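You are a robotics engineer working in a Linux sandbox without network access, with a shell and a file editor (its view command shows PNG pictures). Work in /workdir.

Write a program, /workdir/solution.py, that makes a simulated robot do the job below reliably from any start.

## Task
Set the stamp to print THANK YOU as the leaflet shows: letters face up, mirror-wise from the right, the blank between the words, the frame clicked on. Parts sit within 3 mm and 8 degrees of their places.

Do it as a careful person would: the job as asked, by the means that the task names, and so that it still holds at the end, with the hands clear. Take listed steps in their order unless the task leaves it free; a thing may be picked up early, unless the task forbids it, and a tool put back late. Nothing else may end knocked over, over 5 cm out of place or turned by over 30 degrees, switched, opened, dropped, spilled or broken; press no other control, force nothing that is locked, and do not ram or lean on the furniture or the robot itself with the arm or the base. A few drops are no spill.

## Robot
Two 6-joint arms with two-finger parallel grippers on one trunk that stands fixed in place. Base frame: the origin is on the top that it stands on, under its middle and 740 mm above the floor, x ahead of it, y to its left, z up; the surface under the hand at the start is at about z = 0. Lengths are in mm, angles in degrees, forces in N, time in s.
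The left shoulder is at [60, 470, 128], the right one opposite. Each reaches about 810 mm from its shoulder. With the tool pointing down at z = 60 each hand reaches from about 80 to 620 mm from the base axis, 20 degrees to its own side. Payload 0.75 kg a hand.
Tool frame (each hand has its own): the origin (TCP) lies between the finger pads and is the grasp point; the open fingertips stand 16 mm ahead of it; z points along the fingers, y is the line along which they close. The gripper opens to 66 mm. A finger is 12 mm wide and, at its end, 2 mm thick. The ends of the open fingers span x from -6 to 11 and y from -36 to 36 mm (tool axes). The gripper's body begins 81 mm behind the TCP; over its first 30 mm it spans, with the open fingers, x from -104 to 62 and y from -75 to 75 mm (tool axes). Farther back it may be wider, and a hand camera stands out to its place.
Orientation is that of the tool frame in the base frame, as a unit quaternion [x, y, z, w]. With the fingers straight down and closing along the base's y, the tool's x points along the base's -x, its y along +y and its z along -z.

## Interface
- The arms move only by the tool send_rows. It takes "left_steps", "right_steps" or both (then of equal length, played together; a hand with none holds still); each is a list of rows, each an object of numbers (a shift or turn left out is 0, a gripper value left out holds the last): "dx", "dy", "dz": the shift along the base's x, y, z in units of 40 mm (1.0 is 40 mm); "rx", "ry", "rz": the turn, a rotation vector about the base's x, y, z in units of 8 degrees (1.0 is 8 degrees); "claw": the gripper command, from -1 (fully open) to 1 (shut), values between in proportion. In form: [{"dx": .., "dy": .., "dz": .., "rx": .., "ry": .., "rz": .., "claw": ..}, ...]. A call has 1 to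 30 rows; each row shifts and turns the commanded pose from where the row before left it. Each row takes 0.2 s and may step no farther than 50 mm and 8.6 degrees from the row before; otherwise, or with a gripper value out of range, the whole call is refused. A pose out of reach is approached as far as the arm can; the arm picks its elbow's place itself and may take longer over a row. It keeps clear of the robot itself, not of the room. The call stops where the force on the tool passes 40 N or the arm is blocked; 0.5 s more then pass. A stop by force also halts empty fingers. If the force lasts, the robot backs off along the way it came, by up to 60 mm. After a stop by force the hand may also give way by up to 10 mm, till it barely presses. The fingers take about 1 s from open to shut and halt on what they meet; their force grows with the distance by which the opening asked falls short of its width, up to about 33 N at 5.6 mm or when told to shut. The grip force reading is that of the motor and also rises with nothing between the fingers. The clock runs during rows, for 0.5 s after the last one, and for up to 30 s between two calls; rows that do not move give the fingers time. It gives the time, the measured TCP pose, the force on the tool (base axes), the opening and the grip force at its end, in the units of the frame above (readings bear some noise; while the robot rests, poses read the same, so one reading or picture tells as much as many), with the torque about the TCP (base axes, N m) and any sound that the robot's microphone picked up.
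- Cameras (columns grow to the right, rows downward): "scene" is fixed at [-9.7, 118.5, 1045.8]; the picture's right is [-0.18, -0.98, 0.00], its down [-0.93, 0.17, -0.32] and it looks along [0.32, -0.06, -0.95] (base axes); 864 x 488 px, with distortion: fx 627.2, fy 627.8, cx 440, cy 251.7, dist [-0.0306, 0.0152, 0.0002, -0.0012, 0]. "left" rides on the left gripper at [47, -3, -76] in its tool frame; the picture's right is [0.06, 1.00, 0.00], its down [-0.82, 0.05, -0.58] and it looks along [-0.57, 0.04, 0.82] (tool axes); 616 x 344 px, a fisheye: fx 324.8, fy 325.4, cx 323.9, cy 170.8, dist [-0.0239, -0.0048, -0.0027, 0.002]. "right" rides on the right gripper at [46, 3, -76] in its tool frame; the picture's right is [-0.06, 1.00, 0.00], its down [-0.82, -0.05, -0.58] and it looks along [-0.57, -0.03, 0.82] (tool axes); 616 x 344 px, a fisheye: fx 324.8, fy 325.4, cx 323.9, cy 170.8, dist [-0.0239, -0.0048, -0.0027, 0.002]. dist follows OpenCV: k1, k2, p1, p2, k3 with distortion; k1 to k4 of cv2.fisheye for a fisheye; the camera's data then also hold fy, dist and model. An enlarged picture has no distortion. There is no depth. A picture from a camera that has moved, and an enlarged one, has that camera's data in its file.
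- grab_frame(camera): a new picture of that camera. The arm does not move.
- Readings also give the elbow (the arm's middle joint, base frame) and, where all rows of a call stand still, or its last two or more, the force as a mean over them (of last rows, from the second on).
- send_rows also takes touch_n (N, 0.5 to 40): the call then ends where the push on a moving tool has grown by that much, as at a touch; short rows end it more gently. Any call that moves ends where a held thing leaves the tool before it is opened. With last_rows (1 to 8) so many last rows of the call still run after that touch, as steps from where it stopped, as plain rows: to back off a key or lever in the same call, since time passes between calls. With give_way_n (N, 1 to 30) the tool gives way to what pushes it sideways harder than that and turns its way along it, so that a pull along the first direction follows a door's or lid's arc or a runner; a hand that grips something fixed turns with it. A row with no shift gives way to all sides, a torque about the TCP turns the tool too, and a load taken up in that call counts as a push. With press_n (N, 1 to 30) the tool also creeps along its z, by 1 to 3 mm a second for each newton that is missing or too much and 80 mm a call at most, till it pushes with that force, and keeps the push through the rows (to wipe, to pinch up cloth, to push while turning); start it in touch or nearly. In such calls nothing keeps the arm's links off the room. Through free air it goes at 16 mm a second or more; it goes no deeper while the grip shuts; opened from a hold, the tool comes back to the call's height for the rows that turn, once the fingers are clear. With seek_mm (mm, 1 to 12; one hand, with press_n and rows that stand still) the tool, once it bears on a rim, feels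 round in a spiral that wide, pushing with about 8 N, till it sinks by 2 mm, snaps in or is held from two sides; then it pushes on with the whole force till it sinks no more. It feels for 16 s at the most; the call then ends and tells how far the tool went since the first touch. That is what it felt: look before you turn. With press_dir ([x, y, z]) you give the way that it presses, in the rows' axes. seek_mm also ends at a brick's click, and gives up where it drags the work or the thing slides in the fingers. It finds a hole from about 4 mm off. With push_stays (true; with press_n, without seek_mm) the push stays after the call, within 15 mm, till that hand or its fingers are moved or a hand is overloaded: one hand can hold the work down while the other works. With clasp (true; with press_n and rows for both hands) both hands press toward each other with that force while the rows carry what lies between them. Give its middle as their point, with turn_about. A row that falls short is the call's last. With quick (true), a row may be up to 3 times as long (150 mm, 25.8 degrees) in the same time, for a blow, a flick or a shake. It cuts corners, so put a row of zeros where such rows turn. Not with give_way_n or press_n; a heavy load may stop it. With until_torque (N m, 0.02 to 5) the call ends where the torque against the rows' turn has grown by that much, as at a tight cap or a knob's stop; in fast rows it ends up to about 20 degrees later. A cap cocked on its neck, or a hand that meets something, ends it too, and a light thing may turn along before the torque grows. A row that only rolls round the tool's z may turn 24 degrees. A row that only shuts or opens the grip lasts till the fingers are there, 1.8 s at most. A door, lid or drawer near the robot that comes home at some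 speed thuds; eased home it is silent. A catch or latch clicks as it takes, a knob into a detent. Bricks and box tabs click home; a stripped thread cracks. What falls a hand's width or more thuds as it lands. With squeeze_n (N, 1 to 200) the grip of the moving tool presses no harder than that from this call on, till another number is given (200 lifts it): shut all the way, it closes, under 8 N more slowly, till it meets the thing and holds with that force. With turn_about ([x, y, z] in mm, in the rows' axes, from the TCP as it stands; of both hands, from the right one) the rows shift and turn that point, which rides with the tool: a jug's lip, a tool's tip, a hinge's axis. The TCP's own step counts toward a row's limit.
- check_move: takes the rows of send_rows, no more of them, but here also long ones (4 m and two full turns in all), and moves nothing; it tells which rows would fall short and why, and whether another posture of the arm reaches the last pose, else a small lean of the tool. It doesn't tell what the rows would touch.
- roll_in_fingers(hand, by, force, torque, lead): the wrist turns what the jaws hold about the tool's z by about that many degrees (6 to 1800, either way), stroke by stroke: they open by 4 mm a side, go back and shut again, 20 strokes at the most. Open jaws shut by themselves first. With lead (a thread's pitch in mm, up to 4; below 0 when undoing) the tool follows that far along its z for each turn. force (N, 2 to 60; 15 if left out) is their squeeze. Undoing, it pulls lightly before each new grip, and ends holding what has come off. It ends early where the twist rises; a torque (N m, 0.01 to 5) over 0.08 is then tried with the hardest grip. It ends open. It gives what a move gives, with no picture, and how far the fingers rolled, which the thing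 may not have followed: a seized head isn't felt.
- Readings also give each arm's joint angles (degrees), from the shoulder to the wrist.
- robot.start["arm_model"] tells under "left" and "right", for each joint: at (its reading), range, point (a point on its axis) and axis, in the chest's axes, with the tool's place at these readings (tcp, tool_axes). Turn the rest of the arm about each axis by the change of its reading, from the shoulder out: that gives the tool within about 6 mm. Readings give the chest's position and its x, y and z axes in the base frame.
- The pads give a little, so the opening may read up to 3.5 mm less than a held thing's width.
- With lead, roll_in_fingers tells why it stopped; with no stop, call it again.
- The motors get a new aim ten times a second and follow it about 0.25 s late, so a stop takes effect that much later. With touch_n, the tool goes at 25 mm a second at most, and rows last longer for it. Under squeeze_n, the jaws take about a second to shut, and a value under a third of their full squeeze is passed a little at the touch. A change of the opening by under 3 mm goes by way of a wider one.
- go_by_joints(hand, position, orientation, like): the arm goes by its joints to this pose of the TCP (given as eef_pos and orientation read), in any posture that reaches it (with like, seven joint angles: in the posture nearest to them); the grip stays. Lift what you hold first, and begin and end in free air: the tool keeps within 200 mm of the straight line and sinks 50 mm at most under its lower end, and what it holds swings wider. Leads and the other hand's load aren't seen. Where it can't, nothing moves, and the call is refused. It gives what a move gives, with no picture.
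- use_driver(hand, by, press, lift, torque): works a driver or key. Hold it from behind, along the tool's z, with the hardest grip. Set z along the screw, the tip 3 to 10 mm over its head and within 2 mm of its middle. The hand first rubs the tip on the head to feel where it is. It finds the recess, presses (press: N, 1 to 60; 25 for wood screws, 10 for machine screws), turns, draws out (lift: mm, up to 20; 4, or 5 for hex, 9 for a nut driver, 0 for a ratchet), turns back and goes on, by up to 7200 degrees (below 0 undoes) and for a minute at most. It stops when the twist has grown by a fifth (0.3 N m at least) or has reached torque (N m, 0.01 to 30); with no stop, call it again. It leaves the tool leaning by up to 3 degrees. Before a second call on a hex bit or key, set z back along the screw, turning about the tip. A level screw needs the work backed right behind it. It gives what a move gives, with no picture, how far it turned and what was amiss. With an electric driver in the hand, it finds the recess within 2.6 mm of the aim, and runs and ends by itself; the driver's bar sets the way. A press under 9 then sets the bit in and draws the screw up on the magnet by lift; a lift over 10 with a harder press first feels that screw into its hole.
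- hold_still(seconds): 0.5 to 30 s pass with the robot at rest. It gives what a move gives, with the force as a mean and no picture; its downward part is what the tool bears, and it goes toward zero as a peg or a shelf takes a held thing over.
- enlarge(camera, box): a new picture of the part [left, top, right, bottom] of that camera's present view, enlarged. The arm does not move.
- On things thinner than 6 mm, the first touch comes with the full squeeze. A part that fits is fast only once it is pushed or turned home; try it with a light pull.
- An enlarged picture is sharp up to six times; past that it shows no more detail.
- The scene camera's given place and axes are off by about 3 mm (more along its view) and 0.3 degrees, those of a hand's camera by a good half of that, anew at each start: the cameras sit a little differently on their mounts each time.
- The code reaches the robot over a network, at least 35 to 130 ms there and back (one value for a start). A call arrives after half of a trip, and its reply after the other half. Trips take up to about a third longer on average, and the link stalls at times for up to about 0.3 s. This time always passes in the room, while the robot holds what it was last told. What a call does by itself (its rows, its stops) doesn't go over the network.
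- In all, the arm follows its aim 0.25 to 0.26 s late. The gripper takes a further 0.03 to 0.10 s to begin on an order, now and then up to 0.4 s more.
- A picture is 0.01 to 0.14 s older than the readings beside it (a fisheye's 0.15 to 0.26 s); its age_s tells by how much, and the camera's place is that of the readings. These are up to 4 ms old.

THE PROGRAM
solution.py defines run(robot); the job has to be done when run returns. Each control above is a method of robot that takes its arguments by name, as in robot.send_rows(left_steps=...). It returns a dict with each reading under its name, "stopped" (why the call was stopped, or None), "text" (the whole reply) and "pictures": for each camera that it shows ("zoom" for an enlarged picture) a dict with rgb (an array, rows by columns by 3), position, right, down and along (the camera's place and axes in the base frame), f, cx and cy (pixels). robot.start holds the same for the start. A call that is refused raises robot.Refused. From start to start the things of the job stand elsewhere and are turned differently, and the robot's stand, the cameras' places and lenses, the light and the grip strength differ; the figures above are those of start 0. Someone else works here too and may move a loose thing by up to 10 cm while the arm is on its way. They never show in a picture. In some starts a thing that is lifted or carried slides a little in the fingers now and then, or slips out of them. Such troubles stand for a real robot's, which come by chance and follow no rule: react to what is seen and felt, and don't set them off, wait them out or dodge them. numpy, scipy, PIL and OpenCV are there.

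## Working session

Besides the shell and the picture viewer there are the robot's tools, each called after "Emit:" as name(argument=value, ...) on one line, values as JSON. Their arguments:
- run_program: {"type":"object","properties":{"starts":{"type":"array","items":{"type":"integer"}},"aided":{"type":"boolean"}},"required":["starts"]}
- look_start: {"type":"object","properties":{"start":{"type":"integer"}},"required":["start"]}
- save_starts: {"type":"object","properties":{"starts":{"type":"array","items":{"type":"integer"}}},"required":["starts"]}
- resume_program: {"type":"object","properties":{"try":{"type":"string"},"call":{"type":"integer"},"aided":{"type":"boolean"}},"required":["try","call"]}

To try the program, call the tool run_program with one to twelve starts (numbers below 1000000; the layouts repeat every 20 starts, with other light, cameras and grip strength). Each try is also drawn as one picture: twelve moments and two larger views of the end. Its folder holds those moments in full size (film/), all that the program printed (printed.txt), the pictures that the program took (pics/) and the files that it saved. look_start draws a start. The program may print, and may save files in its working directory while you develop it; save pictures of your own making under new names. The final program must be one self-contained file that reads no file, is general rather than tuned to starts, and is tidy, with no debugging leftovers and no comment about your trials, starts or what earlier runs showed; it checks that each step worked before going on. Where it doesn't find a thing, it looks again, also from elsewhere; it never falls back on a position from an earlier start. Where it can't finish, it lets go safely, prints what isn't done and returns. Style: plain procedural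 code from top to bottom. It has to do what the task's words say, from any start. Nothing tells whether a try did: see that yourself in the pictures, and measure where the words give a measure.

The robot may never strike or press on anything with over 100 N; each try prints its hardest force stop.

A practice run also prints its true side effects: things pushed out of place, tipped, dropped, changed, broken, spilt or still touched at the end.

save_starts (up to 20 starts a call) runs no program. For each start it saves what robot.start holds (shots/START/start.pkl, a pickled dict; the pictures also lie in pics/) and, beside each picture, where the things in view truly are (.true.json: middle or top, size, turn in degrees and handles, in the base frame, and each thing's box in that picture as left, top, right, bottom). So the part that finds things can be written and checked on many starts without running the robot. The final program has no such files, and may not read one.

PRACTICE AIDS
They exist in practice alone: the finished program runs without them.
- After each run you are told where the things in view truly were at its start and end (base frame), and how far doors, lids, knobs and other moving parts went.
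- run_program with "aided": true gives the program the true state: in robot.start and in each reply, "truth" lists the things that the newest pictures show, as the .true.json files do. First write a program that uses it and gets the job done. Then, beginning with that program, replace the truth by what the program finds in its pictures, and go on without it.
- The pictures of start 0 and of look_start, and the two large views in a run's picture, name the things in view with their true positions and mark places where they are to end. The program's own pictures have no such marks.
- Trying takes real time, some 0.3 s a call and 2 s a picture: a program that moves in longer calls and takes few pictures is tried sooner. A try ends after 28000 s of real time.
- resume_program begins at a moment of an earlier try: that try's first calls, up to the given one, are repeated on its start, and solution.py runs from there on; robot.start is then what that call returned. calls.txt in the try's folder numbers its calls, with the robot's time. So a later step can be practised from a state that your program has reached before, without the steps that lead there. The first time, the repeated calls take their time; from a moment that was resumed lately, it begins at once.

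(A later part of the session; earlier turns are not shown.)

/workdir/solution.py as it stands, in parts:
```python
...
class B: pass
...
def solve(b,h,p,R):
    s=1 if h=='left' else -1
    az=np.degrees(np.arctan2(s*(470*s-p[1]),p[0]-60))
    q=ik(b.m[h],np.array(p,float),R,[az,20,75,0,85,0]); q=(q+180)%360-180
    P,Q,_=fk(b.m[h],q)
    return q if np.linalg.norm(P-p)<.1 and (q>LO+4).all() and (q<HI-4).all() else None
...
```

```bash
mkdir -p /workdir/dev/src; cd /workdir/dev/src
cat > 10_base.py <<'E'
"""Set the stamp to THANK YOU and click the frame on.

Lengths are in mm and angles in degrees. A pose is a 4 x 4 matrix in the base frame.
"""
from functools import cache
from itertools import product
from types import SimpleNamespace as Record

import cv2
import numpy as np
from scipy.spatial.transform import Rotation

EX, EY, EZ = np.eye(3)
inv = np.linalg.inv
norm = np.linalg.norm


# ---------------------------------------------------------------- poses

def pose(place=(0, 0, 0), axes=np.eye(3)):
    T = np.eye(4)
    T[:3, :3], T[:3, 3] = axes, place
    return T


def turn(vector):
    return cv2.Rodrigues(np.radians(np.array(vector, float)))[0]


def spin(vector):
    return pose(axes=turn(vector))


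def apply(T, points):
    return np.asarray(points) @ T[:3, :3].T + T[:3, 3]


def difference(A, B):
    """The shift and the rotation vector that take pose B to pose A."""
    rotation = Rotation.from_matrix(A[:3, :3] @ B[:3, :3].T)
    return np.r_[A[:3, 3] - B[:3, 3], rotation.as_rotvec(degrees=True)]


def moved(T, step):
    return pose(T[:3, 3] + step[:3], turn(step[3:]) @ T[:3, :3])


def raised(T, height):
    return pose(height * EZ) @ T


def angle(a, b):
    return np.degrees(np.arctan2(norm(np.cross(a, b)), np.dot(a, b)))


def heading(T):
    return np.degrees(np.arctan2(T[1, 0], T[0, 0]))


def corners(low, high):
    return np.array(list(product(*zip(low, high))), float)


E
cat > 20_models.py <<'E'
# ---------------------------------------------------------------- shapes of the parts
# A block's origin is the middle of its foot's underside; its y is the letter's "up".
# The holder's origin is the middle of the pocket row on its top; the label lies toward -y.
# The frame's origin is the middle of its top.

WORD = ["T", "H", "A", "N", "K", "blank", "Y", "O", "U"]
PITCH = 18.8
POCKET_DEPTH = 12.0
HOLDER_HEIGHT = 25.5
BOARD_HEIGHT = 9.0
LETTER_HEIGHT = 29.0
FRAME_THICKNESS = 6.0
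PIN_X = 95.2
BLOCK_MIDDLE = np.array([0, 0, 14.0])


def mirrored(half):
    return half + [(-x, y) for x, y in half[::-1] if x]


def oval(a, b, y=0, start=0, stop=360, count=16):
    t = np.radians(np.linspace(start, stop, count, endpoint=stop - start != 360))
    c, s = np.cos(t), np.sin(t)
    return list(zip(a * np.sign(c) * abs(c) ** .9, y + b * np.sign(s) * abs(s) ** .9))


# Outlines of the mirrored type, as seen from above. S, L and E are spares.
GLYPHS = {
    "T": [mirrored([(4.05, 5.47), (4.05, 3.72), (.98, 3.72), (.98, -5.47)])],
    "H": [mirrored([(2.1, 1.18), (2.1, 5.47), (4.08, 5.47), (4.08, -5.47), (2.1, -5.47), (2.1, -.75)])],
    "A": [mirrored([(1.2, 5.47), (4.66, -5.47), (2.7, -5.47), (1.85, -2.68)]),
          [(0, 3.85), (1.35, -.93), (-1.35, -.93)]],
    "N": [[(4.07, 5.47), (1.75, 5.47), (-2.35, -2.9), (-2.35, 5.47), (-4.07, 5.47), (-4.07, -5.47),
           (-1.75, -5.47), (2.35, 2.9), (2.35, -5.47), (4.07, -5.47)]],
    "K": [[(4.45, 5.47), (2.45, 5.47), (2.45, .55), (-1.85, 5.47), (-4.15, 5.47), (-.05, .85),
           (-4.45, -5.47), (-2.15, -5.47), (1.3, -.42), (2.45, -1.45), (2.45, -5.47), (4.45, -5.47)]],
    "Y": [mirrored([(0, .85), (2.28, 5.47), (4.38, 5.47), (1, -1), (1, -5.47)])],
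    "O": [oval(4.82, 5.5, count=20), oval(2.77, 3.72)],
    "U": [[(-4.15, 5.47)] + oval(4.17, 4.3, -1.2, 180, 360, 9) + [(4.15, 5.47), (2.17, 5.47)]
          + oval(2.17, 2.5, -1.15, 360, 180, 7) + [(-2.17, 5.47)]],
    "S": [[(-3.9, 2.9), (-2.9, 4.7), (-1.5, 5.35), (0, 5.5), (1.7, 5.25), (3.1, 4.3), (3.75, 2.6), (3.2, .9),
           (1.8, -.2), (-1.3, -1.15), (-2.2, -2.1), (-1.8, -3.3), (0, -3.75), (1.6, -3.35), (2.3, -2.2),
           (4.15, -2.5), (3.2, -4.4), (1.8, -5.25), (0, -5.5), (-2, -5.2), (-3.5, -4.1), (-4.17, -2.3),
           (-3.6, -.5), (-2, .6), (1, 1.45), (1.8, 2.5), (1.4, 3.5), (0, 3.9), (-1.4, 3.55), (-2.05, 2.6)]],
    "L": [[(3.52, 5.47), (1.5, 5.47), (1.5, -3.68), (-3.52, -3.68), (-3.52, -5.47), (3.52, -5.47)]],
    "E": [[(3.95, 5.47), (-3.6, 5.47), (-3.6, 3.7), (1.9, 3.7), (1.9, .95), (-3.2, .95), (-3.2, -.82),
           (1.9, -.82), (1.9, -3.68), (-3.95, -3.68), (-3.95, -5.47), (3.95, -5.47)]],
}


def edge(a, b, face1=EZ, face2=EZ, radius=0, spacing=1.5, weight=1):
    """Points along an edge. Columns: place, direction, the two face normals, radius, weight."""
    a, b = np.array(a, float), np.array(b, float)
    length = norm(b - a)
    along = (b - a) / length
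    trim = min(radius + .4, length / 4)
    count = max(1, round((length - 2 * trim) / spacing))
    steps = trim + (length - 2 * trim) * (np.arange(count) + .5) / count
    points = a + steps[:, None] * along - radius * (face1 + face2)
    rest = np.r_[along, face1, face2, radius, weight * min(1, length / spacing)]
    return np.hstack([points, np.tile(rest, (count, 1))])


def polygon_edges(points, z, **style):
    return [edge((*a, z), (*b, z), **style) for a, b in zip(points, points[1:] + points[:1])]


def rectangle_edges(x0, x1, y0, y1, z, **style):
    return polygon_edges([(x0, y0), (x1, y0), (x1, y1), (x0, y1)], z, **style)


def box_edges(low, high, top=True, bottom=True, **style):
    ends, edges = np.array([low, high], float), []
    for k, si, sj in product(range(3), (0, 1), (0, 1)):
        i, j = (k + 1) % 3, (k + 2) % 3
        a, b = ends.copy()
        a[[i, j]] = b[[i, j]] = ends[si, i], ends[sj, j]
        if k == 2 or (top if a[2] == high[2] else bottom):
            edges.append(edge(a, b, np.eye(3)[i] * (2 * si - 1), np.eye(3)[j] * (2 * sj - 1), **style))
    return edges


def shape(edges, boxes):
    """A part: its edges, and the boxes that hide what lies behind it."""
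    return Record(edges=np.vstack(edges), boxes=[(np.array(a) + s, np.array(b) - s) for a, b, s in boxes])


@cache
def block_shape(letter):
    """A block; with the letter None, one whose letter is not known."""
    foot, head = ((-7, -10.4, 0), (7, 10.4, 11.75)), ((-7, -7.4, 11.75), (7, 7.4, 26))
    pad = (-6.7, -7.22, 26), (6.7, 7.22, 27.88)
    edges = box_edges(*foot, radius=1.1) + box_edges(*head, top=letter == "blank", bottom=False, radius=.8)
    boxes = [(*foot, .45), ((-7, -7.4, 0), head[1], .35)]
    if letter != "blank":
        edges += box_edges(*pad, bottom=False)
        for out, across in ((EX, EY), (-EX, EY), (EY, EX), (-EY, EX)):
            middle, half = out * pad[1] + 26 * EZ, across * pad[1]
            edges.append(edge(middle - half, middle + half, out, out))
        boxes.append(((-6.7, -7.22, 25), pad[1], .05))
    for outline in GLYPHS.get(letter, []):
        edges += polygon_edges(outline, LETTER_HEIGHT)
    return shape(edges, boxes)


@cache
def holder_shape():
    body, plate = ((-104, -20, -17.6), (104, 20, 0)), ((-108.4, -42.1, -HOLDER_HEIGHT), (108.4, 26, -19))
    edges = box_edges(*body, bottom=False, spacing=4) + box_edges(*plate, radius=2, spacing=6, weight=.4)
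    edges += rectangle_edges(-60.1, 60.1, -39.5, -22.4, -17.6, spacing=3)
    for x in PITCH * np.arange(-4, 5):
        edges += rectangle_edges(x - 7.92, x + 7.92, -11.49, 11.49, 0, spacing=3)
    return shape(edges, [(*body, .1), (*plate, .7)])


@cache
def frame_shape():
    edges = box_edges((-104, -20, -FRAME_THICKNESS), (104, 20, 0), spacing=4)
    edges += rectangle_edges(-83.5, 83.5, -8.5, 8.5, 0, spacing=4)
    boxes = []
    for s in (1, -1):
        edges += rectangle_edges(-82.2, 82.2, 14.5 * s - 1, 14.5 * s + 1, 0, spacing=6)
        edges += polygon_edges([(PIN_X * s + x, y) for x, y in oval(3.55, 3.55, count=12)], 0)
        boxes.append(((-104, 14.25 * s - 5.75, -FRAME_THICKNESS), (104, 14.25 * s + 5.75, 0), .1))
        boxes.append(((93.75 * s - 10.25, -20, -FRAME_THICKNESS), (93.75 * s + 10.25, 20, 0), .1))
    return shape(edges, boxes)


def seat(index):
    """The pose, in the holder, of the word's letter with this index: the first is on the right."""
    return pose(((4 - index) * PITCH, 0, -POCKET_DEPTH))


E
cat > 30_vision.py <<'E'
# ---------------------------------------------------------------- fitting shapes to pictures

def make_view(picture):
    axes = np.array([picture["right"], picture["down"], picture["along"]]).T
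    return Record(camera=pose(picture["position"], Rotation.from_matrix(axes).as_matrix()),
                  image=picture["rgb"].astype(np.float32), blurred={},
                  focal=picture["f"], centre=np.array([picture["cx"], picture["cy"]]),
                  masked=np.zeros(picture["rgb"].shape[:2], np.uint8), covers=[])


def project(view, points):
    local = (np.asarray(points) - view.camera[:3, 3]) @ view.camera[:3, :3]
    return view.focal * local[..., :2] / np.maximum(local[..., 2:], 1) + view.centre


def back_project(view, pixel, z):
    ray = view.camera[:3, :3] @ np.r_[(pixel - view.centre) / view.focal, 1]
    return view.camera[:3, 3] + ray * (z - view.camera[2, 3]) / ray[2]


def pixels_per_mm(view, point):
    return view.focal / max(1, (point - view.camera[:3, 3]) @ view.camera[:3, 2])


def in_sight(view, points):
    """Which points lie in the picture, clear of the fingers and of the parts that cover them."""
    pixels = project(view, points)
    seen = ((pixels > 3) & (pixels < np.array(view.masked.shape[::-1]) - 4)).all(1)
    seen[seen] = view.masked[tuple(pixels[seen].astype(int).T[::-1])] == 0
    for part, T in view.covers:
        seen &= ~hidden(part, apply(inv(T), points), apply(inv(T), view.camera[:3, 3]))
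    return seen


def hidden(part, points, eye):
    rays = eye - points + 1e-9
    behind = np.zeros(len(points), bool)
    for low, high in part.boxes:
        a, b = (low - points) / rays, (high - points) / rays
        behind |= np.maximum(np.minimum(a, b).max(1), 0) < np.minimum(np.maximum(a, b).min(1), 1)
    return behind


def visible_edges(view, part, T):
    """Where the part's edges should show: points, pixels, normals in the picture and weights."""
    eye = apply(inv(T), view.camera[:3, 3])
    place, along, face1, face2, radius, weight = np.split(part.edges, [3, 6, 9, 12, 13], axis=1)
    sight = (eye - place) / norm(eye - place, axis=1, keepdims=True)
    facing = np.sort([(face1 * sight).sum(1), (face2 * sight).sum(1)], axis=0)
    side = np.cross(along, sight)
    side *= np.sign((side * (face1 + face2)).sum(1, keepdims=True)) / (norm(side, axis=1, keepdims=True) + 1e-9)
    crease = facing[0] > 0
    local = place + radius * np.where(crease[:, None], (face1 + face2) * .707, side)
    keep = (facing[1] > .03) & ~(crease & (facing[0] < .12)) & ~hidden(part, local, eye)
    points = apply(T, local[keep])
    pixels = project(view, points)
    tangent = project(view, points + .1 * along[keep] @ T[:3, :3].T) - pixels
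    normals = tangent[:, ::-1] * [1, -1] / (norm(tangent, axis=1, keepdims=True) + 1e-9)
    return points, pixels, normals, weight[keep, 0]


def sample(image, pixels):
    pixels = pixels.astype(np.float32)
    return cv2.remap(image, pixels[..., 0], pixels[..., 1], cv2.INTER_LINEAR, borderMode=cv2.BORDER_REPLICATE)


def stress_colour(change):
    grey = change.mean(-1, keepdims=True)
    return (grey + 2 * (change - grey)) / np.sqrt(3)


def nearest_edges(view, pixels, normals, spread, scale):
    """For each pixel, how far along its normal the likeliest edge lies, and how distinct that is."""
    step = max(.7, spread / 4)
    reach = int(np.ceil(2.5 * spread / step))
    level = round(2 * np.log2(step)) if step > 1.2 else 0
    if level not in view.blurred:
        view.blurred[level] = cv2.GaussianBlur(view.image, (0, 0), .55 * 2 ** (level / 2)) if level else view.image
    offsets = np.arange(-reach - 1, reach + 2) * step
    line = pixels[:, None] + normals[:, None] * offsets[:, None]
    aside = normals[:, None, ::-1] * [1, -1] * scale
    colours = np.mean([sample(view.blurred[level], line + k * aside) for k in (-.5, -.25, 0, .25, .5)], axis=0)
    slope = norm(stress_colour(colours[:, 2:] - colours[:, :-2]), axis=2) / (colours.mean((1, 2))[:, None] + 25)
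    clarity = slope ** 2 / (slope ** 2 + .05 ** 2)
    before, middle, after = slope[:, :-2], slope[:, 1:-1], slope[:, 2:]
    offsets = offsets[2:-2]
    merit = clarity[:, 1:-1] * middle ** .25 * (middle >= before) * (middle > after)
    merit *= np.exp(-.5 * (offsets / spread) ** 2)
    best = np.arange(len(pixels)), merit.argmax(1)
    bend = np.minimum(before[best] - 2 * middle[best] + after[best], -1e-6)
    fraction = np.clip(.5 * (before[best] - after[best]) / bend, -.5, .5)
    return offsets[best[1]] + step * fraction, clarity[:, 1:-1][best] * (merit[best] > 0)


def fit(view, part, start, spreads=(1.5, 1, .7, .4, .3, .2, .15), slack=(10, 10, 10, 5, 5, 10)):
    """Move a pose till the part's edges lie on the picture's. The score is the share of edges found."""
    T, prior = start, np.diag(1 / np.square(slack, dtype=float))
    eye, axes = view.camera[:3, 3], view.camera[:3, :3]
    for spread in spreads:
        points, pixels, normals, weights = visible_edges(view, part, T)
        seen = in_sight(view, points)
        if seen.sum() < 15:
            return Record(pose=start, score=0, share=0, errors=np.zeros(0))
        points, pixels, normals, weights = points[seen], pixels[seen], normals[seen], weights[seen]
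        scale = pixels_per_mm(view, points.mean(0))
        spread = max(1, spread * scale)
        offsets, clarity = nearest_edges(view, pixels, normals, spread, scale)
        local = (points - eye) @ axes
        pull = np.c_[normals, -(normals * local[:, :2]).sum(1) / local[:, 2]] * view.focal / local[:, 2:] @ axes.T
        slopes = np.c_[pull, np.radians(np.cross(points - T[:3, 3], pull))]
        back, errors = difference(start, T), offsets
        for width in spread * np.array([1, 1, .5, .5, .5]):
            trust = weights * clarity / (1 + (errors / width) ** 2) ** 2 / (2 * spread ** 2)
            step = np.linalg.solve(slopes.T * trust @ slopes + prior, slopes.T @ (trust * offsets) + prior @ back)
            errors = offsets - slopes @ step
        T = moved(T, step)
    found = clarity * np.exp(-.5 * (errors / max(1, .15 * scale)) ** 2)
    return Record(pose=T, score=found @ weights / weights.sum(), share=seen.mean(), errors=errors / scale)


def harmonics(direction, strength):
    return np.stack([strength * wave(k * direction) for k in (2, 4) for wave in (np.cos, np.sin)], -1)


def slide_search(view, part, guesses, reach, detail=1.6, peaks=1):
    """Slide each guess up to reach mm over the picture; gives (score, pose), the best first."""
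    middle = np.mean([apply(T, part.edges[:, :3].mean(0)) for T in guesses], axis=0)
    zoom = min(1, detail / pixels_per_mm(view, middle))
    margin = int(np.ceil(reach * zoom * pixels_per_mm(view, middle))) + 1
    if zoom not in view.blurred:
        small = cv2.resize(view.image, None, fx=zoom, fy=zoom, interpolation=cv2.INTER_AREA)
        small = cv2.GaussianBlur(small, (0, 0), .6)
        light = cv2.blur(small.mean(2), (7, 7))[..., None] + 25
        dx, dy = (stress_colour(cv2.Sobel(small, -1, *order) / 4 / light) for order in ((1, 0), (0, 1)))
        power = (dx * dx + dy * dy).sum(2)
        direction = np.arctan2(2 * (dx * dy).sum(2), (dx * dx - dy * dy).sum(2)) / 2
        masked = cv2.dilate(cv2.resize(view.masked, small.shape[1::-1]), None)
        field = harmonics(direction, power / (power + .08 ** 2) * (masked == 0)).astype(np.float32)
        view.blurred[zoom] = cv2.GaussianBlur(field, (0, 0), .7)
    field, found = view.blurred[zoom], []
    for T in guesses:
        _, pixels, normals, weights = visible_edges(view, part, T)
        cells = np.round((pixels + .5) * zoom - .5).astype(int)
        near = ((cells > -margin) & (cells < np.array(field.shape[1::-1]) + margin)).all(1)
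        if near.sum() < 15:
            continue
        cells, low = cells[near], cells[near].min(0)
        size = cells.max(0) - low + 1
        stencil = np.zeros((size[1], size[0], 4), np.float32)
        marks = harmonics(np.arctan2(normals[near, 1], normals[near, 0]), weights[near] / weights[near].sum() / 2)
        np.add.at(stencil, tuple((cells - low).T[::-1]), marks)
        shift = np.float32(np.c_[np.eye(2), margin - low])
        area = cv2.warpAffine(field, shift, tuple(size + 2 * margin), flags=cv2.INTER_NEAREST)
        scores = cv2.matchTemplate(area, stencil, cv2.TM_CCORR)
        for _ in range(peaks):
            _, score, _, cell = cv2.minMaxLoc(scores)
            place = back_project(view, project(view, middle) + (np.array(cell) - margin) / zoom, middle[2])
            found.append((score, pose(place - middle) @ T))
            cv2.circle(scores, cell, 4, -1, -1)
    return sorted(found, key=lambda item: -item[0])


def locate(view, part, guesses, reach, tries=4, peaks=1, detail=1.6, **manner):
    """The best fit of the part near any of the guesses, or None."""
    starts = slide_search(view, part, guesses, reach, detail, peaks)[:tries]
    fits = [fit(view, part, T, **manner) for _, T in starts]
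    return max(fits, key=lambda found: found.score * min(1, .5 + found.share), default=None)


E
cat > 40_motion.py <<'E'
# ---------------------------------------------------------------- moving the arms
# The joints trail their command by a sag plus or minus a slack, and their readings are off by
# a bias. Sag and slack are learnt from the readings, the bias from the hand camera.

JOINTS = [0, 1, 3, 4, 5, 6]
DOWN = np.diag([-1., 1, -1])
FULL_OPENING = 66.0


def make_arm(start, hand):
    model = start["arm_model"][hand]
    at, limits, points, axes = (np.array(model[key], float)[JOINTS] for key in ("at", "range", "point", "axis"))
    chest = pose(start["chest position"], Rotation.from_matrix(np.transpose(start["chest axes"])).as_matrix())
    tool = pose(model["tcp"], Rotation.from_matrix(np.transpose(model["tool_axes"])).as_matrix())
    arm = Record(hand=hand, side=1 if hand == "left" else -1, at=at, limits=limits, joints=at,
                 points=apply(chest, points), axes=axes / norm(axes, axis=1, keepdims=True) @ chest[:3, :3].T,
                 tool=chest @ tool, bias=np.zeros(6), doubt=np.diag(np.square([1.2, 1.2, 1.2, 4, 4, 4])),
                 slack=np.array([.3, .75, .4, .15, .15, .3]), held=None)
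    take_reading(arm, start)
    arm.command = pose(arm.read[:3, 3], DOWN)
    arm.sag = inverse(arm, arm.command, arm.joints) - arm.joints
    arm.mount = inv(arm.read) @ make_view(start["pictures"][hand]).camera
    return arm


def forward(arm, joints):
    """The tool's pose at these joint angles, and its change per degree of each joint."""
    T, points, axes = np.eye(4), [], []
    for point, axis, change in zip(arm.points, arm.axes, joints - arm.at):
        points.append(apply(T, point))
        axes.append(T[:3, :3] @ axis)
        rotation = turn(axis * change)
        T = T @ pose(point - rotation @ point, rotation)
    T = T @ arm.tool
    return T, np.c_[np.radians(np.cross(axes, T[:3, 3] - np.array(points))), axes].T


def inverse(arm, T, joints):
    for _ in range(25):
        now, slopes = forward(arm, joints)
        step = np.linalg.solve(slopes, difference(T, now))
        joints = joints + step * min(1, 25 / (abs(step).max() + 1e-9))
        if abs(step).max() < .01:
            break
    return joints


def posture(arm, T, margin=5):
    """The true joint angles that hold the tool at T with the elbow up, or None."""
    out = T[:3, 3] - 200 * T[:3, 2] - arm.points[1]
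    if norm(out) > 598:
        return None
    joints = np.array([-np.degrees(np.arctan2(out[1], out[0])), 30, 60, 0, 90, 0])
    roll = inv(forward(arm, joints)[0]) @ T
    joints[5] = -heading(roll)
    joints = (inverse(arm, T, joints) + 180) % 360 - 180
    inside = (abs(joints - arm.bias - arm.limits.mean(1)) < np.ptp(arm.limits, axis=1) / 2 - margin).all()
    return joints if inside and norm(difference(T, forward(arm, joints)[0])) < .1 else None


def take_reading(arm, reply):
    arm.read = pose(reply[arm.hand + "_eef_pos"], Rotation.from_quat(reply[arm.hand + "_orientation"]).as_matrix())
    arm.joints = inverse(arm, arm.read, np.array(reply[arm.hand + "_joint angles"])[JOINTS])
    arm.opening = reply[arm.hand + "_gripper_width"]
    arm.force = np.array(reply[arm.hand + "_wrist_force"])


def tool_pose(arm):
    return forward(arm, arm.joints + arm.bias)[0]


def send(job, arm, aims, opening=None, rest=0, **options):
    """Command these poses one after the other, then rest for some rows."""
    rows, last = [], arm.command
    for aim in aims:
        step = difference(aim, last)
        count = int(max(norm(step[:3]) / 49, norm(step[3:]) / 8.4)) + 1
        rows += [step / count / [40, 40, 40, 8, 8, 8]] * count
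        last = aim
    rows = [dict(zip(("dx", "dy", "dz", "rx", "ry", "rz"), map(float, row))) for row in rows + [np.zeros(6)] * rest]
    if opening is not None:
        rows[0]["claw"] = float(1 - 2 * opening / FULL_OPENING)
    for first in range(0, len(rows), 30):
        reply = job.robot.send_rows(**{arm.hand + "_steps": rows[first:first + 30]}, **options)
        take_reading(arm, reply)
        if reply["stopped"]:
            break
    arm.command = last
    return reply


def follow(job, arm, path, free=True, **options):
    """Lead the joints through these true angles; in free air, learn how they trail."""
    joints, way, aims = arm.joints, np.zeros(6), []
    before, lead = joints, inverse(arm, arm.command, joints) - joints
    for target in path:
        target = target - arm.bias
        moving = abs(target - joints) > .015
        way = np.where(moving, np.sign(target - joints), way)
        lead = np.where(moving, arm.sag + way * arm.slack, lead)
        joints = np.where(moving, target, joints)
        aims.append(forward(arm, joints + lead)[0])
    reply = send(job, arm, aims, **options)
    if free and not reply["stopped"]:
        short = joints - arm.joints
        arm.sag = arm.sag + short * abs(way)
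    job.trace.append((arm.hand, before, joints, lead, way, arm.joints, reply["time_s"], free))
    return reply


def line(arm, goal, stride):
    """Joint angles along the straight way to a pose nearby."""
    start, joints, path = tool_pose(arm), arm.joints + arm.bias, []
    step = difference(goal, start)
    count = int(max(norm(step[:3]) / stride, norm(step[3:]) / 6)) + 1
    for share in np.arange(1, count + 1) / count:
        joints = inverse(arm, moved(start, step * share), joints)
        path.append(joints)
    return path


def glide(job, arm, goal, stride=20, **options):
    return follow(job, arm, line(arm, goal, stride), **options)


def settle(job, arm, goal, tolerance=.3, tries=4):
    for _ in range(tries):
        error = difference(goal, tool_pose(arm))
        if norm(error[:3]) < tolerance and norm(error[3:]) < 2 * tolerance:
            break
        glide(job, arm, goal, rest=1)


def sweep(arm, start, goal):
    """Joint angles between two postures: the tool goes straight and turns as the joints do."""
    a, b = forward(arm, start)[0], forward(arm, goal)[0]
    turns = [forward(arm, start + (goal - start) * share)[0] for share in np.linspace(0, 1, 5)]
    turning = sum(norm(difference(x, y)[3:]) for x, y in zip(turns, turns[1:]))
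    count = int(max(norm(b[:3, 3] - a[:3, 3]) / 38, turning / 7.5)) + 1
    path = []
    for share in np.arange(1, count + 1) / count:
        joints = start + (goal - start) * share
        T = pose(a[:3, 3] + (b[:3, 3] - a[:3, 3]) * share, forward(arm, joints)[0][:3, :3])
        path.append(inverse(arm, T, joints))
    return path


def hand_view(job, arm, points, margin=15):
    """An enlarged picture of the hand camera around these points, with the fingers masked."""
    lens = job.robot.start["pictures"][arm.hand]
    local = apply(inv(tool_pose(arm) @ arm.mount), points)
    aside = norm(local[:, :2], axis=1, keepdims=True) + 1e-9
    pixels = lens["f"] * np.arctan2(aside, local[:, 2:]) * local[:, :2] / aside + [lens["cx"], lens["cy"]]
    size = np.array(lens["rgb"].shape[1::-1])
    side = np.clip(np.ptp(pixels, axis=0).max() + 2 * margin * lens["f"] / np.median(local[:, 2]), 110, size[1])
    low = np.clip((pixels.min(0) + pixels.max(0) - side) / 2, 0, size - side)
    box = [int(value) for value in (*low, *(low + side))]
    view = make_view(job.robot.enlarge(camera=arm.hand, box=box)["pictures"]["zoom"])
    arm.joints = inverse(arm, view.camera @ inv(arm.mount), arm.joints)
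    view.camera = tool_pose(arm) @ arm.mount
    for side in (1, -1):
        inner = arm.opening / 2 - 1
        finger = np.vstack([corners((-3.5, inner, 18), (10.5, inner + 5, 18)),
                            corners((-19, inner, -60), (28, inner + 20, -60))]) * [1, side, 1]
        outline = cv2.convexHull(project(view, apply(tool_pose(arm), finger)).astype(np.int32))
        cv2.fillConvexPoly(view.masked, outline, 1)
    return view


def learn_bias(arm, seen, known, spread):
    """Update the joints' bias from a part seen at one pose and known to be at another.

    Gives the part's pose as seen with the new bias.
    """
    tool, slopes = forward(arm, arm.joints + arm.bias)
    slopes[:3] += np.radians(np.cross(slopes[3:].T, seen[:3, 3] - tool[:3, 3])).T
    arm.doubt = arm.doubt + np.diag(np.square([.1, .15, .15, .3, .3, .3]))
    gain = arm.doubt @ slopes.T @ inv(slopes @ arm.doubt @ slopes.T + np.diag(np.square(spread)))
    arm.bias = arm.bias + gain @ difference(known, seen)
    arm.doubt = arm.doubt - gain @ slopes @ arm.doubt
    return tool_pose(arm) @ inv(tool) @ seen


E
cd /workdir
cat > dev/build.py <<'E'
import sys,glob
tail=sys.argv[1:]
src=''.join(open(f).read() for f in sorted(glob.glob('/workdir/dev/src/[0-9]*.py')))
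open('/workdir/dev/core.py','w').write(src)
if tail!=['none']:
    open('/workdir/solution.py','w').write(src+''.join(open('/workdir/dev/'+t).read() for t in tail))
E
python dev/build.py none
python - <<'E'
import sys,time; sys.path.insert(0,'dev')
from core import *
import pickle
np.set_printoptions(precision=2,suppress=True,linewidth=200)
st=pickle.load(open('shots/0/start.pkl','rb')); print([k for k in st])
for h in ('left','right'):
    arm=make_arm(st,h); print(arm.joints,arm.sag,arm.mount[:3,3])
    t=time.time()
    for yaw in range(-180,180,60):
        print(posture(arm,pose((300,100*arm.side,60),turn(EZ*yaw)@turn(EY*20)@DOWN)))
    print(time.time()-t)
data=pickle.load(open('dev/looks2.pkl','rb'))
out=[]
for d in data[::4]:
    v=make_view(d['raw']); n=d['name'].upper() if d['name']!='blank' else 'blank'
    t=time.time()
    f=locate(v,block_shape(n),[d['T0']@spin(EZ*a) for a in (-10,0,10)],25)
    print(n,round(f.score,2),difference(f.pose,d['T']),difference(f.pose,d['T0']),round(time.time()-t,2))
E
```

```text
['stopped', 'text', 'time_s', 'left_eef_pos', 'left_orientation', 'left_wrist_force', 'left_torque', 'left_gripper_width', 'left_grip_force', 'left_joint angles', 'left_elbow', 'right_eef_pos', 'right_orientation', 'right_wrist_force', 'right_torque', 'right_gripper_width', 'right_grip_force', 'right_joint angles', 'right_elbow', 'chest position', 'chest axes', 'pictures', 'arm_model']
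[50.11  7.04 75.04  0.06 99.16 49.7 ] [ 0.01 -0.87  1.14 -0.02 -1.48  0.35] [ 46.34  -3.36 -75.62]
[  65.12   17.57  102.04  -22.64   53.87 -102.53]
[ 64.39  29.21  82.92 -16.7   79.94 -51.  ]
[57.44 35.63 71.69 -0.89 92.7  -2.52]
[50.2  30.24 81.14 15.41 82.06 46.18]
[ 48.6   18.64 100.36  22.92  56.56  96.52]
None
0.017789840698242188
[ 61.04  20.7   54.98   0.08 105.68  60.59] [ 0.02 -1.2   1.85 -0.04 -1.98  0.46] [ 46.58   2.46 -75.31]
[  65.1    17.47  102.18  -22.66   53.84 -102.47]
None
[ 48.55  18.55 100.49  22.92  56.53  96.52]
[50.17 30.15 81.29 15.42 82.01 46.19]
[57.41 35.53 71.86 -0.88 92.64 -2.49]
[ 64.37  29.11  83.07 -16.7   79.9  -50.95]
0.03567671775817871
S 0.86 [-0.02 -0.07 -0.15 -0.    0.01  0.03] [-1.75  7.73  3.81 -0.43  2.71  2.34] 0.09
T 0.88 [ 0.02 -0.07  0.15 -0.   -0.08  0.06] [ 0.1   7.2   2.1   1.69 -0.84 -1.76] 0.06
O 0.85 [-0.    0.02 -0.03  0.03  0.    0.05] [-0.28  6.29  1.9   1.66 -0.58 -1.82] 0.06
S 0.79 [ 0.02  0.08 -0.09  0.02  0.01  0.08] [-11.8   -1.67   0.81  -0.63   3.57   0.01] 0.07
E 0.86 [ 0.   -0.05 -0.1  -0.01 -0.04  0.08] [-13.66  11.13   2.97   4.52   3.79  -5.41] 0.07
S 0.85 [-0.01  0.04 -0.1  -0.01  0.02  0.  ] [-10.23   0.01   5.82  -1.08   4.13   2.62] 0.07
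E 0.88 [ 0.01 -0.07 -0.12  0.01 -0.01  0.09] [ 9.79 -9.77  4.84 -5.01 -1.08  4.53] 0.06
K 0.87 [-0.02  0.02 -0.09  0.02 -0.02  0.04] [  9.09 -10.07   1.15  -4.36  -1.29   2.17] 0.06
T 0.85 [-0.03 -0.   -0.11 -0.03 -0.04  0.02] [-3.04 -0.89  1.38 -1.02  1.35  0.64] 0.05
Y 0.87 [ 0.02  0.   -0.24  0.03  0.03  0.07] [ 1.14 -8.35 -0.94 -0.9   2.04  2.48] 0.05
blank 0.83 [-0.03  0.1  -0.28 -0.05  0.    0.  ] [ 1.72  3.07  2.2   1.91 -0.18 -1.  ] 0.05
K 0.84 [-0.01 -0.04 -0.01 -0.1   0.02 -0.04] [ 4.91  2.28  2.05 -0.41 -1.81  1.21] 0.05
blank 0.74 [-0.02  0.14 -0.26  0.05 -0.01  0.15] [-6.7  -4.5  -0.43 -2.54  2.2  -0.51] 0.05
N 0.86 [-0.02 -0.   -0.06 -0.   -0.02  0.02] [-7.59  0.92  1.86 -2.47  3.81 -2.6 ] 0.05
L 0.83 [-0.    0.03 -0.08 -0.02  0.05 -0.07] [ 3.22  3.01  1.36  0.3  -2.17  2.06] 0.05
```

```bash
cd /workdir; cat > dev/devlib.py <<'E'


# ================= DEV ONLY
import pickle, traceback, time
np.set_printoptions(precision=1, suppress=True, linewidth=200)
class Recorder:
    def __init__(s, robot): s.robot=robot; s.start=robot.start; s.Refused=robot.Refused; s.log=[]
    def __getattr__(s, name):
        def call(**kw):
            r=getattr(s.robot,name)(**kw)
            k={a:b for a,b in r.items() if a!='pictures'}
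            k['pictures']={c:{a:(b if a!='rgb' else cv2.imencode('.png',b)[1]) for a,b in p.items()} for c,p in (r.get('pictures') or {}).items()}
            s.log.append((name,kw,k)); return r
        return call
def overlay(name, view, items):
    im=view.image.astype(np.uint8).copy()
    im[cv2.morphologyEx(view.masked,cv2.MORPH_GRADIENT,np.ones((2,2),np.uint8))>0]=(255,255,0)
    for part,T in items:
        P,px,n,w=visible_edges(view,part,T)
        for u in px[in_sight(view,P)]: cv2.circle(im,(int(u[0]*16),int(u[1]*16)),14,(0,255,0),-1,cv2.LINE_AA,4)
    cv2.imwrite(name+'.jpg',im[:,:,::-1])
def truth_pose(t):
    n=t['name']; T=pose(t['centre'],turn(EZ*t['yaw']))
    if 'holder' in n: return T@pose((0,8,9.5))
    if 'frame' in n: return T@pose((0,0,3))
    T[2,3]=t['foot_top_z'][0]; return T
E
cat > dev/x1.py <<'E'
def grip(flip,pitch):
    return pose((0,0,21),turn(EZ*flip)@turn(EY*pitch)@DOWN)@pose((-2.5,0,-10.5))
def travel(job,arm,goal,z=120,**kw):
    now=tool_pose(arm); q=arm.joints+arm.bias; path=[]
    if now[2,3]<z-10:
        path=line(arm,raised(now,z-now[2,3]),30); q=path[-1]
    top=raised(goal,max(0,z-goal[2,3])); q1=posture(arm,top,0)
    if q1 is None: q1=posture(arm,goal,0)
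    path+=sweep(arm,q,q1)+sweep(arm,q1,posture(arm,goal,0))
    return follow(job,arm,path,**kw)
def park(job,arm): travel(job,arm,pose((260,360*arm.side,200),DOWN))
def run(robot):
    robot=Recorder(robot)
    job=Record(robot=robot,trace=[],arms={h:make_arm(robot.start,h) for h in('left','right')})
    try: work(job)
    except Exception: traceback.print_exc()
    pickle.dump((robot.log,job.trace),open('log.pkl','wb'))
def work(job):
    robot=job.robot
    for a in job.arms.values(): park(job,a)
    truth={t['name']:t for t in robot.start['truth']}
    truth.update({t['name']:t for t in robot.grab_frame(camera='scene')['truth']})
    holder=truth_pose(truth['letter holder']); last=None; seated=[]; count=0
    for i,L in enumerate(WORD):
        t=truth['blank spacer block' if L=='blank' else f'letter {L.lower()} block']
        if t['tilt']: continue
        B=truth_pose(t); opts=[]
        for arm,flip,pitch in product(job.arms.values(),(0,180),(0,-15,15)):
            G=grip(flip,pitch); Ts=[B@G,raised(B@G,60),holder@seat(i)@G,raised(holder@seat(i)@G,60)]
            if any(posture(arm,T,12) is None for T in Ts): continue
            P=apply(B@G,[[-104,0,-95],[62,0,-80],[0,75,-90],[0,-75,-90]])
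            if (P[:,0]>470+.36*P[:,2]).any() or norm(P[:,:2],axis=1).min()<70 or (P[:,1]<-390).any(): continue
            reach=max(norm((T[:3,3]-200*T[:3,2]-arm.points[1])) for T in Ts)
            opts.append((abs(pitch)+max(0,reach-540),flip,pitch,arm.hand))
        if not opts: print(L,'skip'); continue
        _,flip,pitch,h=min(opts); arm=job.arms[h]; G=grip(flip,pitch)
        if last is not None and last is not arm: park(job,last)
        last=arm; part=block_shape(L); known=B
        print('==',L,h,flip,pitch)
        travel(job,arm,B@G@pose((10,0,-60)),opening=36,rest=1)
        v=hand_view(job,arm,apply(B,[BLOCK_MIDDLE]),40)
        f=locate(v,part,[B@spin(EZ*a) for a in(-8,0,8)],28); overlay(f'{L}_1',v,[(part,f.pose)])
        print(' look1',round(f.score,2),difference(f.pose,B))
        B=learn_bias(arm,f.pose,known,(2,2,1.5,.4,.4,1.5)); print(' bias',arm.bias)
        glide(job,arm,B@G@pose((0,0,-22)),rest=2)
        e=difference(B@G@pose((0,0,-22)),tool_pose(arm))
        v=hand_view(job,arm,apply(B,[BLOCK_MIDDLE]),22)
        f=locate(v,part,[B],6); print(' look2',round(f.score,2),difference(f.pose,B),'arm err',e); B=f.pose
        glide(job,arm,B@G,stride=10,rest=1); e=difference(B@G,tool_pose(arm))
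        settle(job,arm,B@G,.8,2)
        r=send(job,arm,[],opening=0,rest=4); print(' grip err',e,difference(B@G,tool_pose(arm)),'w',arm.opening,r[h+'_grip_force'])
        rel=inv(tool_pose(arm))@B
        S=holder@seat(i)
        travel(job,arm,raised(S@inv(rel),35),rest=2)
        for k,height in enumerate((17,15.5,15.5,None,'out')):
            tool=tool_pose(arm)
            v=hand_view(job,arm,np.vstack([apply(tool@rel,[[0,0,0],[0,0,29]]),apply(holder@seat(i),[[-30,0,12],[30,0,12]])]),25)
            tool=tool_pose(arm)
            fb=locate(v,part,[tool@rel],5); 
            v.covers=[(part,fb.pose)]+[(block_shape(WORD[j]),holder@seat(j)) for j in seated]
            fh=locate(v,holder_shape(),[holder@spin(EZ*a) for a in ((-3,0,3) if k==0 else (0,))],8 if k==0 else 3,peaks=2)
            overlay(f'{L}_h{k}',v,[(part,fb.pose),(holder_shape(),fh.pose)])
            new=inv(tool)@fb.pose
            print(f' h{k} sc {fb.score:.2f} {fh.score:.2f} slip',difference(new,rel),'hold',difference(fh.pose,holder),'in seat',difference(inv(fh.pose@seat(i))@fb.pose,np.eye(4)),'F',arm.force)
            rel=new; holder=fh.pose
            if height=='out': break
            if height is None:
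                send(job,arm,[],opening=30,rest=3); continue
            goal=holder@seat(i)@pose((0,0,height))@inv(rel)
            if k<2:
                glide(job,arm,goal,stride=8,rest=1); settle(job,arm,goal,.3,3); print('   left',difference(goal,tool_pose(arm)))
            else:
                goal=holder@seat(i)@pose((0,0,1))@inv(rel)
                r=glide(job,arm,goal,stride=4,rest=2,free=False); print('   down',difference(goal,tool_pose(arm)),r['stopped'])
        glide(job,arm,tool_pose(arm)@pose((0,0,-35)))
        seated.append(i); count+=1
        if count==4: break
    park(job,last)
E
python dev/build.py devlib.py x1.py
```

```text
(no output)
```

Emit:
run_program(starts=[6,5], aided=true)

```text
start 6: the program ran to its end; ended at 138 s after 106 calls; force stops 0; side effects: none; picture: runs/006_start6/film.png
truly, at the start (base frame, mm): letter holder middle [282.0, -25.0, 25.0], turned -90.0 degrees; letter t block middle [161.0, -58.0, 15.0], turned -11.0 degrees; letter h block middle [123.0, 84.0, 15.0], turned 177.0 degrees; letter a block middle [452.0, -189.0, 24.0], turned -117.0 degrees; letter n block middle [450.0, 97.0, 24.0], turned -163.0 degrees; letter k block middle [339.0, -196.0, 24.0], turned 110.0 degrees; blank spacer block middle [370.0, 306.0, 13.0], turned -90.0 degrees; letter y block middle [151.0, -5.0, 15.0], turned -156.0 degrees; letter o block middle [317.0, -305.0, 24.0], turned -29.0 degrees; letter u block middle [111.0, -9.0, 15.0], turned -147.0 degrees; retaining frame middle [385.0, -25.0, 20.0], turned -90.0 degrees; stamp project board middle [340.0, -25.0, 9.0], turned -90.0 degrees; letter l block middle [340.0, -235.0, 24.0], turned 94.0 degrees; letter s block middle [275.0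, 235.0, 24.0], turned -99.0 degrees; letter e block middle [275.0, -285.0, 24.0], turned -84.0 degrees; stamp leaflet middle [590.0, 82.0, 133.0], turned -93.0 degrees
truly, at the end (base frame, mm): letter holder middle [282.0, -27.0, 25.0], turned -90.0 degrees; letter t block middle [290.0, -102.0, 38.0], turned -90.0 degrees; letter h block middle [290.0, -83.0, 38.0], turned -90.0 degrees; letter a block middle [290.0, -64.0, 38.0], turned -90.0 degrees; letter n block middle [291.0, -46.0, 38.0], turned -90.0 degrees; letter k block middle [339.0, -196.0, 24.0], turned 110.0 degrees; blank spacer block middle [370.0, 306.0, 13.0], turned -90.0 degrees; letter y block middle [151.0, -5.0, 15.0], turned -156.0 degrees; letter o block middle [317.0, -305.0, 24.0], turned -29.0 degrees; letter u block middle [111.0, -9.0, 15.0], turned -147.0 degrees; retaining frame middle [385.0, -25.0, 20.0], turned -90.0 degrees; letter e block middle [275.0, -285.0, 24.0], turned -84.0 degrees; letter s block middle [275.0, 235.0, 24.0], turned -99.0 degrees; letter l block middle [340.0, -235.0, 24.0], turned 94.0 degrees; teal t-shirt middle [360.0, -528.0, 36.0], its own corners (two of the hem, then the upper outer ends) [[355.0, -449.0, 5.0], [363.0, -521.0, 5.0], [261.0, -577.0, 5.0], [436.0, -473.0, 5.0]], the middle of its top edge [336.0, -612.0, 9.0], 20% lying open; shirt basket middle [350.0, -525.0, 25.0], turned -180.0 degrees
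d [-0.1  0.1 -0.1 -0.1  0.   0. ] in seat [-0.7  0.1  2.2  0.3 -0.4  0.4] F [0.5 0.8 3.1]
 h4 sc 0.81 0.84 slip [-0.5  0.3  0.1  0.4 -1.5  0.5] hold [-0.2 -0.  -0.2 -0.1  0.1  0.1] in seat [-0.5 -0.2  1.8 -0.3 -1.7 -0.1] F [0.6 1.2 1.8]
== A right 0 15
 look1 0.97 [ 3.   4.1 -2.6 -0.3  0.2 -0.1]
 bias [ 1.1 -0.3  1.2 -0.8 -3.1  1. ]
 look2 0.91 [-0.3  0.4  0.  -0.2  0.1  0.1] arm err [ 1.1 -0.5 -0.4 -0.2  0.1  0. ]
 grip err [ 0.7  0.6  0.7  0.3 -0.1 -0.1] [ 0.2  0.2 -0.7 -0.   0.2  0. ] w 13.9 32.9
 h0 sc 0.87 0.86 slip [ 1.   1.2  0.8 -0.2 -0.   0. ] hold [-0.4 -2.2  1.4 -0.2 -0.  -0.1] in seat [-5.9  1.1 31.7  0.1  0.3  0.3] F [0.6 1.  2.6]
   left [ 0.7  0.1  0.7  0.2 -0.1 -0.2]
 h1 sc 0.84 0.83 slip [ 0.  0.  0. -0.  0. -0.] hold [-0.3 -0.3 -0.4 -0.1  0.1  0. ] in seat [ 0.9 -0.6 16.4  0.1 -0.1  0.2] F [0.7 0.5 1.1]
   left [ 0.5 -0.3 -1.5 -0.1 -0.2  0.1]
 h2 sc 0.85 0.84 slip [ 0. -0.  0.  0.  0.  0.] hold [-0.3  0.5  0.1  0.1  0.   0. ] in seat [ 0.9 -1.  16.8 -0.2  0.1 -0.1] F [-0.3  1.6 -2.6]
   down [-0.2 -0.6 -1.1 -0.3  0.2  0.3] None
 h3 sc 0.91 0.81 slip [-0.4  0.5  0.1 -1.  -0.6 -0.4] hold [ 0.2 -0.3  0.3 -0.  -0.  -0. ] in seat [ 0.1  0.6  1.7  1.2 -0.3  0. ] F [1.3 0.9 5.4]
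 h4 sc 0.90 0.79 slip [-0.3 -0.9 -0.5  1.3 -0.9  0.5] hold [ 0.   0.3  0.   0.1 -0.  -0. ] in seat [ 0.1 -0.   2.  -0.2 -1.1 -0.1] F [-0.4  0.5 -0.9]
== N left 0 0
 look1 0.87 [ 1.5  4.7 -1.3  2.2  0.1 -2.2]
 bias [-0.3 -0.7  0.8  1.5 -1.4  1.6]
 look2 0.86 [-0.3  0.1 -0.4  0.   0.   0.1] arm err [ 0.7 -0.6  0.3 -0.3 -0.1 -0.2]
 grip err [-1.3 -1.  -1.  -0.1  0.  -0. ] [-1.6 -1.8  0.8 -0.1  0.2 -0.3] w 13.9 32.3
 h0 sc 0.92 0.88 slip [ 1.3 -1.8  0.6 -0.   0.1 -0.3] hold [ 2.4 -3.1 -0.4  0.6 -0.6  0.2] in seat [-0.5 -4.7 36.6 -0.6 -0.6 -0.4] F [  5.4 -11.2   1.7]
   left [ 0.5 -1.4  0.  -0.2 -0.1 -0.3]
 h1 sc 0.89 0.90 slip [-0.  -0.   0.1  0.1  0.1  0. ] hold [-0.6 -0.2  0.1 -0.4  0.2  0.1] in seat [-0.5  0.6 16.9  0.1  0.5  0.1] F [  5.6 -13.7   0.1]
   left [-0.5 -1.8  2.5 -0.5 -0.1  0.1]
 h2 sc 0.88 0.89 slip [ 0.  0.  0. -0. -0. -0.] hold [ 1.   0.3 -0.9  0.5 -0.3 -0.1] in seat [-0.8  0.1 13.9 -0.2  0.1 -0.1] F [-5.9 12.4 -1.4]
   down [ 0.3  0.3 -1.5 -0.5  0.   0. ] None
 h3 sc 0.85 0.88 slip [ 0.5 -0.2 -0.5  0.3  0.4  0.1] hold [-0.1 -1.7  0.8 -0.2  0.2 -0. ] in seat [-1.   0.2  2.4 -0.1  0.9 -0.1] F [-1.5  3.2  5.6]
 h4 sc 0.87 0.85 slip [ 1.  -3.2 -1.7  0.2 -0.4 -0. ] hold [-0.   0.1 -0.2  0.  -0.1 -0. ] in seat [-0.7  0.4  1.9  0.1 -0.2  0.2] F [ 5.4 -9.2  5.8]

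start 5: the program ran to its end; ended at 142 s after 107 calls; force stops 3, the hardest at 45 N; side effects: none; picture: runs/006_start5/film.png
truly, at the start (base frame, mm): letter holder middle [221.0, -100.0, 25.0], turned -11.0 degrees; letter t block middle [326.0, -364.0, 15.0], turned 69.0 degrees; letter h block middle [381.0, 109.0, 24.0], turned 101.0 degrees; letter a block middle [424.0, -374.0, 15.0], turned 13.0 degrees; letter n block middle [295.0, 180.0, 24.0], turned 147.0 degrees; letter k block middle [221.0, -198.0, 24.0], turned 105.0 degrees; blank spacer block middle [149.0, -16.0, 13.0], turned -160.0 degrees; letter y block middle [451.0, 131.0, 24.0], turned 144.0 degrees; letter o block middle [226.0, 132.0, 24.0], turned -143.0 degrees; letter u block middle [251.0, 171.0, 24.0], turned -101.0 degrees; retaining frame middle [385.0, -25.0, 20.0], turned -90.0 degrees; stamp project board middle [340.0, -25.0, 9.0], turned -90.0 degrees; letter s block middle [275.0, 235.0, 24.0], turned -99.0 degrees; letter l block middle [340.0, -235.0, 24.0], turned 94.0 degrees; stamp leaflet middle [609.0, -114.0, 133.0], turned -94.0 degrees; letter e block middle [275.0, -285.0, 24.0], turned -84.0 degrees
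truly, at the end (base frame, mm): letter holder middle [223.0, -99.0, 25.0], turned -11.0 degrees; letter t block middle [326.0, -364.0, 15.0], turned 69.0 degrees; letter h block middle [381.0, 109.0, 24.0], turned 101.0 degrees; letter a block middle [424.0, -374.0, 15.0], turned 13.0 degrees; letter n block middle [230.0, -89.0, 41.0], turned 169.0 degrees; letter k block middle [171.0, -73.0, 42.0], turned 157.0 degrees; blank spacer block middle [205.0, -89.0, 38.0], turned -11.0 degrees; letter y block middle [451.0, 131.0, 24.0], turned 144.0 degrees; letter o block middle [144.0, -26.0, 10.0], turned 77.0 degrees; letter u block middle [251.0, 171.0, 24.0], turned -100.0 degrees; retaining frame middle [385.0, -25.0, 20.0], turned -90.0 degrees; letter e block middle [275.0, -285.0, 24.0], turned -84.0 degrees; letter s block middle [275.0, 235.0, 24.0], turned -99.0 degrees; letter l block middle [340.0, -235.0, 24.0], turned 94.0 degrees; teal t-shirt middle [359.0, -528.0, 36.0], its own corners (two of the hem, then the upper outer ends) [[355.0, -449.0, 5.0], [363.0, -521.0, 5.0], [261.0, -577.0, 5.0], [436.0, -473.0, 5.0]], the middle of its top edge [336.0, -612.0, 9.0], 20% lying open; shirt basket middle [350.0, -525.0, 25.0], turned -180.0 degrees
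 4.3 -2.  -0.3] F [-0.2  0.4  5. ]
 h4 sc 0.53 0.81 slip [ 0.4 -6.4  0.  -2.1  2.2  0.8] hold [ 0.3 -0.1  0.3  0.1  0.  -0. ] in seat [-3.3  2.6 31.   6.8 -0.  -1.4] F [2.1 4.3 1.4]
== blank right 0 0
 look1 0.75 [-2.1  0.  -1.6 -0.6 -0.3  0.6]
 bias [ 2.1  0.5 -0.5 -3.5 -1.1 -0. ]
 look2 0.83 [-0.2  0.2  2.1  0.8  0.9 -0.1] arm err [ -2.1  18.6 -30.7  -1.1   3.1   3.3]
 grip err [ -6.2   8.9 -10.6  -0.6   2.5   2.3] [-1.4  0.2  1.1  0.3  0.3 -0. ] w 14.0 20.1
 h0 sc 0.82 0.75 slip [-2.3 -0.7  2.2 -0.1  1.1  0. ] hold [ 1.5 -0.1  0.6  0.7  0.2 -0. ] in seat [-8.9 11.8 32.  19.9  2.8 -0.1] F [ 2.1 -0.2  2. ]
   left [ 2.1  0.6  0.7  0.2 -0.3  0.2]
 h1 sc 0.68 0.73 slip [ 0.1 -2.5 -0.3  1.6  0.2  0.5] hold [-0.1 -0.4 -0.1 -0.4 -0.3 -0.2] in seat [-2.1 -3.1 16.6 -1.5  0.9 -0.7] F [-1.8 -2.3  1.2]
   left [ 0.7  1.4  2.   0.4 -0.3 -0.4]
 h2 sc 0.59 0.70 slip [ 0.3  0.3 -1.  -0.7 -1.6 -0.4] hold [ 0.2  0.1  0.3  0.1 -0.  -0. ] in seat [-0.9 -1.5 14.1  0.1 -1.3  0.7] F [-3.3 -4.8 -0.6]
   down [ 3.6 -0.  -9.8 -0.9  0.4  0.2] None
 h3 sc 0.62 0.53 slip [-0.3  0.1 -0.4 -0.5 -0.8 -0.6] hold [-1.4  0.5 -1.5  0.3 -2.4  0.2] in seat [-2.   0.1 13.   0.8  1.5 -0. ] F [-2.5 -2.3 18. ]
 h4 sc 0.50 0.68 slip [ 1.3  1.  -2.4  2.  -3.1  0. ] hold [ 1.7 -0.1  1.4 -0.3  2.3 -0.1] in seat [-1.2 -1.3  4.4 -1.  -3.8 -0.3] F [1.  0.1 1.1]
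Y skip
== O left 180 15
 look1 0.83 [-0.1  1.4  1.1  0.2  0.5 -0.7]
 bias [ 0.8  0.2  0.3 -1.7 -0.8  2.5]
 look2 0.84 [ 0.   0.1 -0.4 -0.2 -0.1 -0. ] arm err [-1.1 -1.4  0.3 -0.1  0.2 -0.5]
 grip err [ 1.3  0.6  0.  -0.   0.1  0.2] [-1.4  0.3 -3.8  0.4  0.5  0.1] w 14.1 20.2
 h0 sc 0.90 0.71 slip [ 0.7 -0.7 -0.2  0.4  0.1 -0.8] hold [-2.  -0.9  0.9 -1.  -1.2 -0.3] in seat [ 3.   0.9 29.1  1.6  1.7  0.4] F [ 0.1 -1.6  2.2]
   left [ 0.9  1.5 -4.7  0.5  0.4  0.1]
 h1 sc 0.70 0.74 slip [-0.3 -0.1 -2.3  0.1 -0.7  1. ] hold [-1.9  0.3  0.2 -0.7 -4.1 -0.2] in seat [ 3.3 -0.9 27.5 -0.   4.3 -0.8] F [-2.3  1.1 19.7]
   left [-0.6  2.  -6.8  0.7  0.2  0.3]
 h2 sc 0.76 0.78 slip [ 2.4  0.1 -4.5 -0.2  1.2  0.1] hold [-1.   0.1 -0.3 -0.3 -1.1  0.2] in seat [ 5.6 -0.9 28.3 -0.4 -0.5 -0.6] F [-2.3  1.3 37.2]
   down [ -0.6   1.5 -27.6   0.8   0.3   0.7] None
 h3 sc 0.75 0.76 slip [ 0.1  0.1 -0.2 -0.2  0.1 -0.2] hold [ 0.   0.1  0.2  0.  -0.1  0.1] in seat [ 5.5 -1.1 28.5 -0.7 -0.4 -0.6] F [-1.8  2.8 37.9]
 h4 sc 0.38 0.64 slip [-3.1  3.6 -2.4 -0.5 -1.6 -0.7] hold [ 1.8 -0.4  0.8  0.1  0.8 -0.1] in seat [-10.    0.5  15.5   0.8   1.6   0.5] F [-1.3  3.8  3.2]
```

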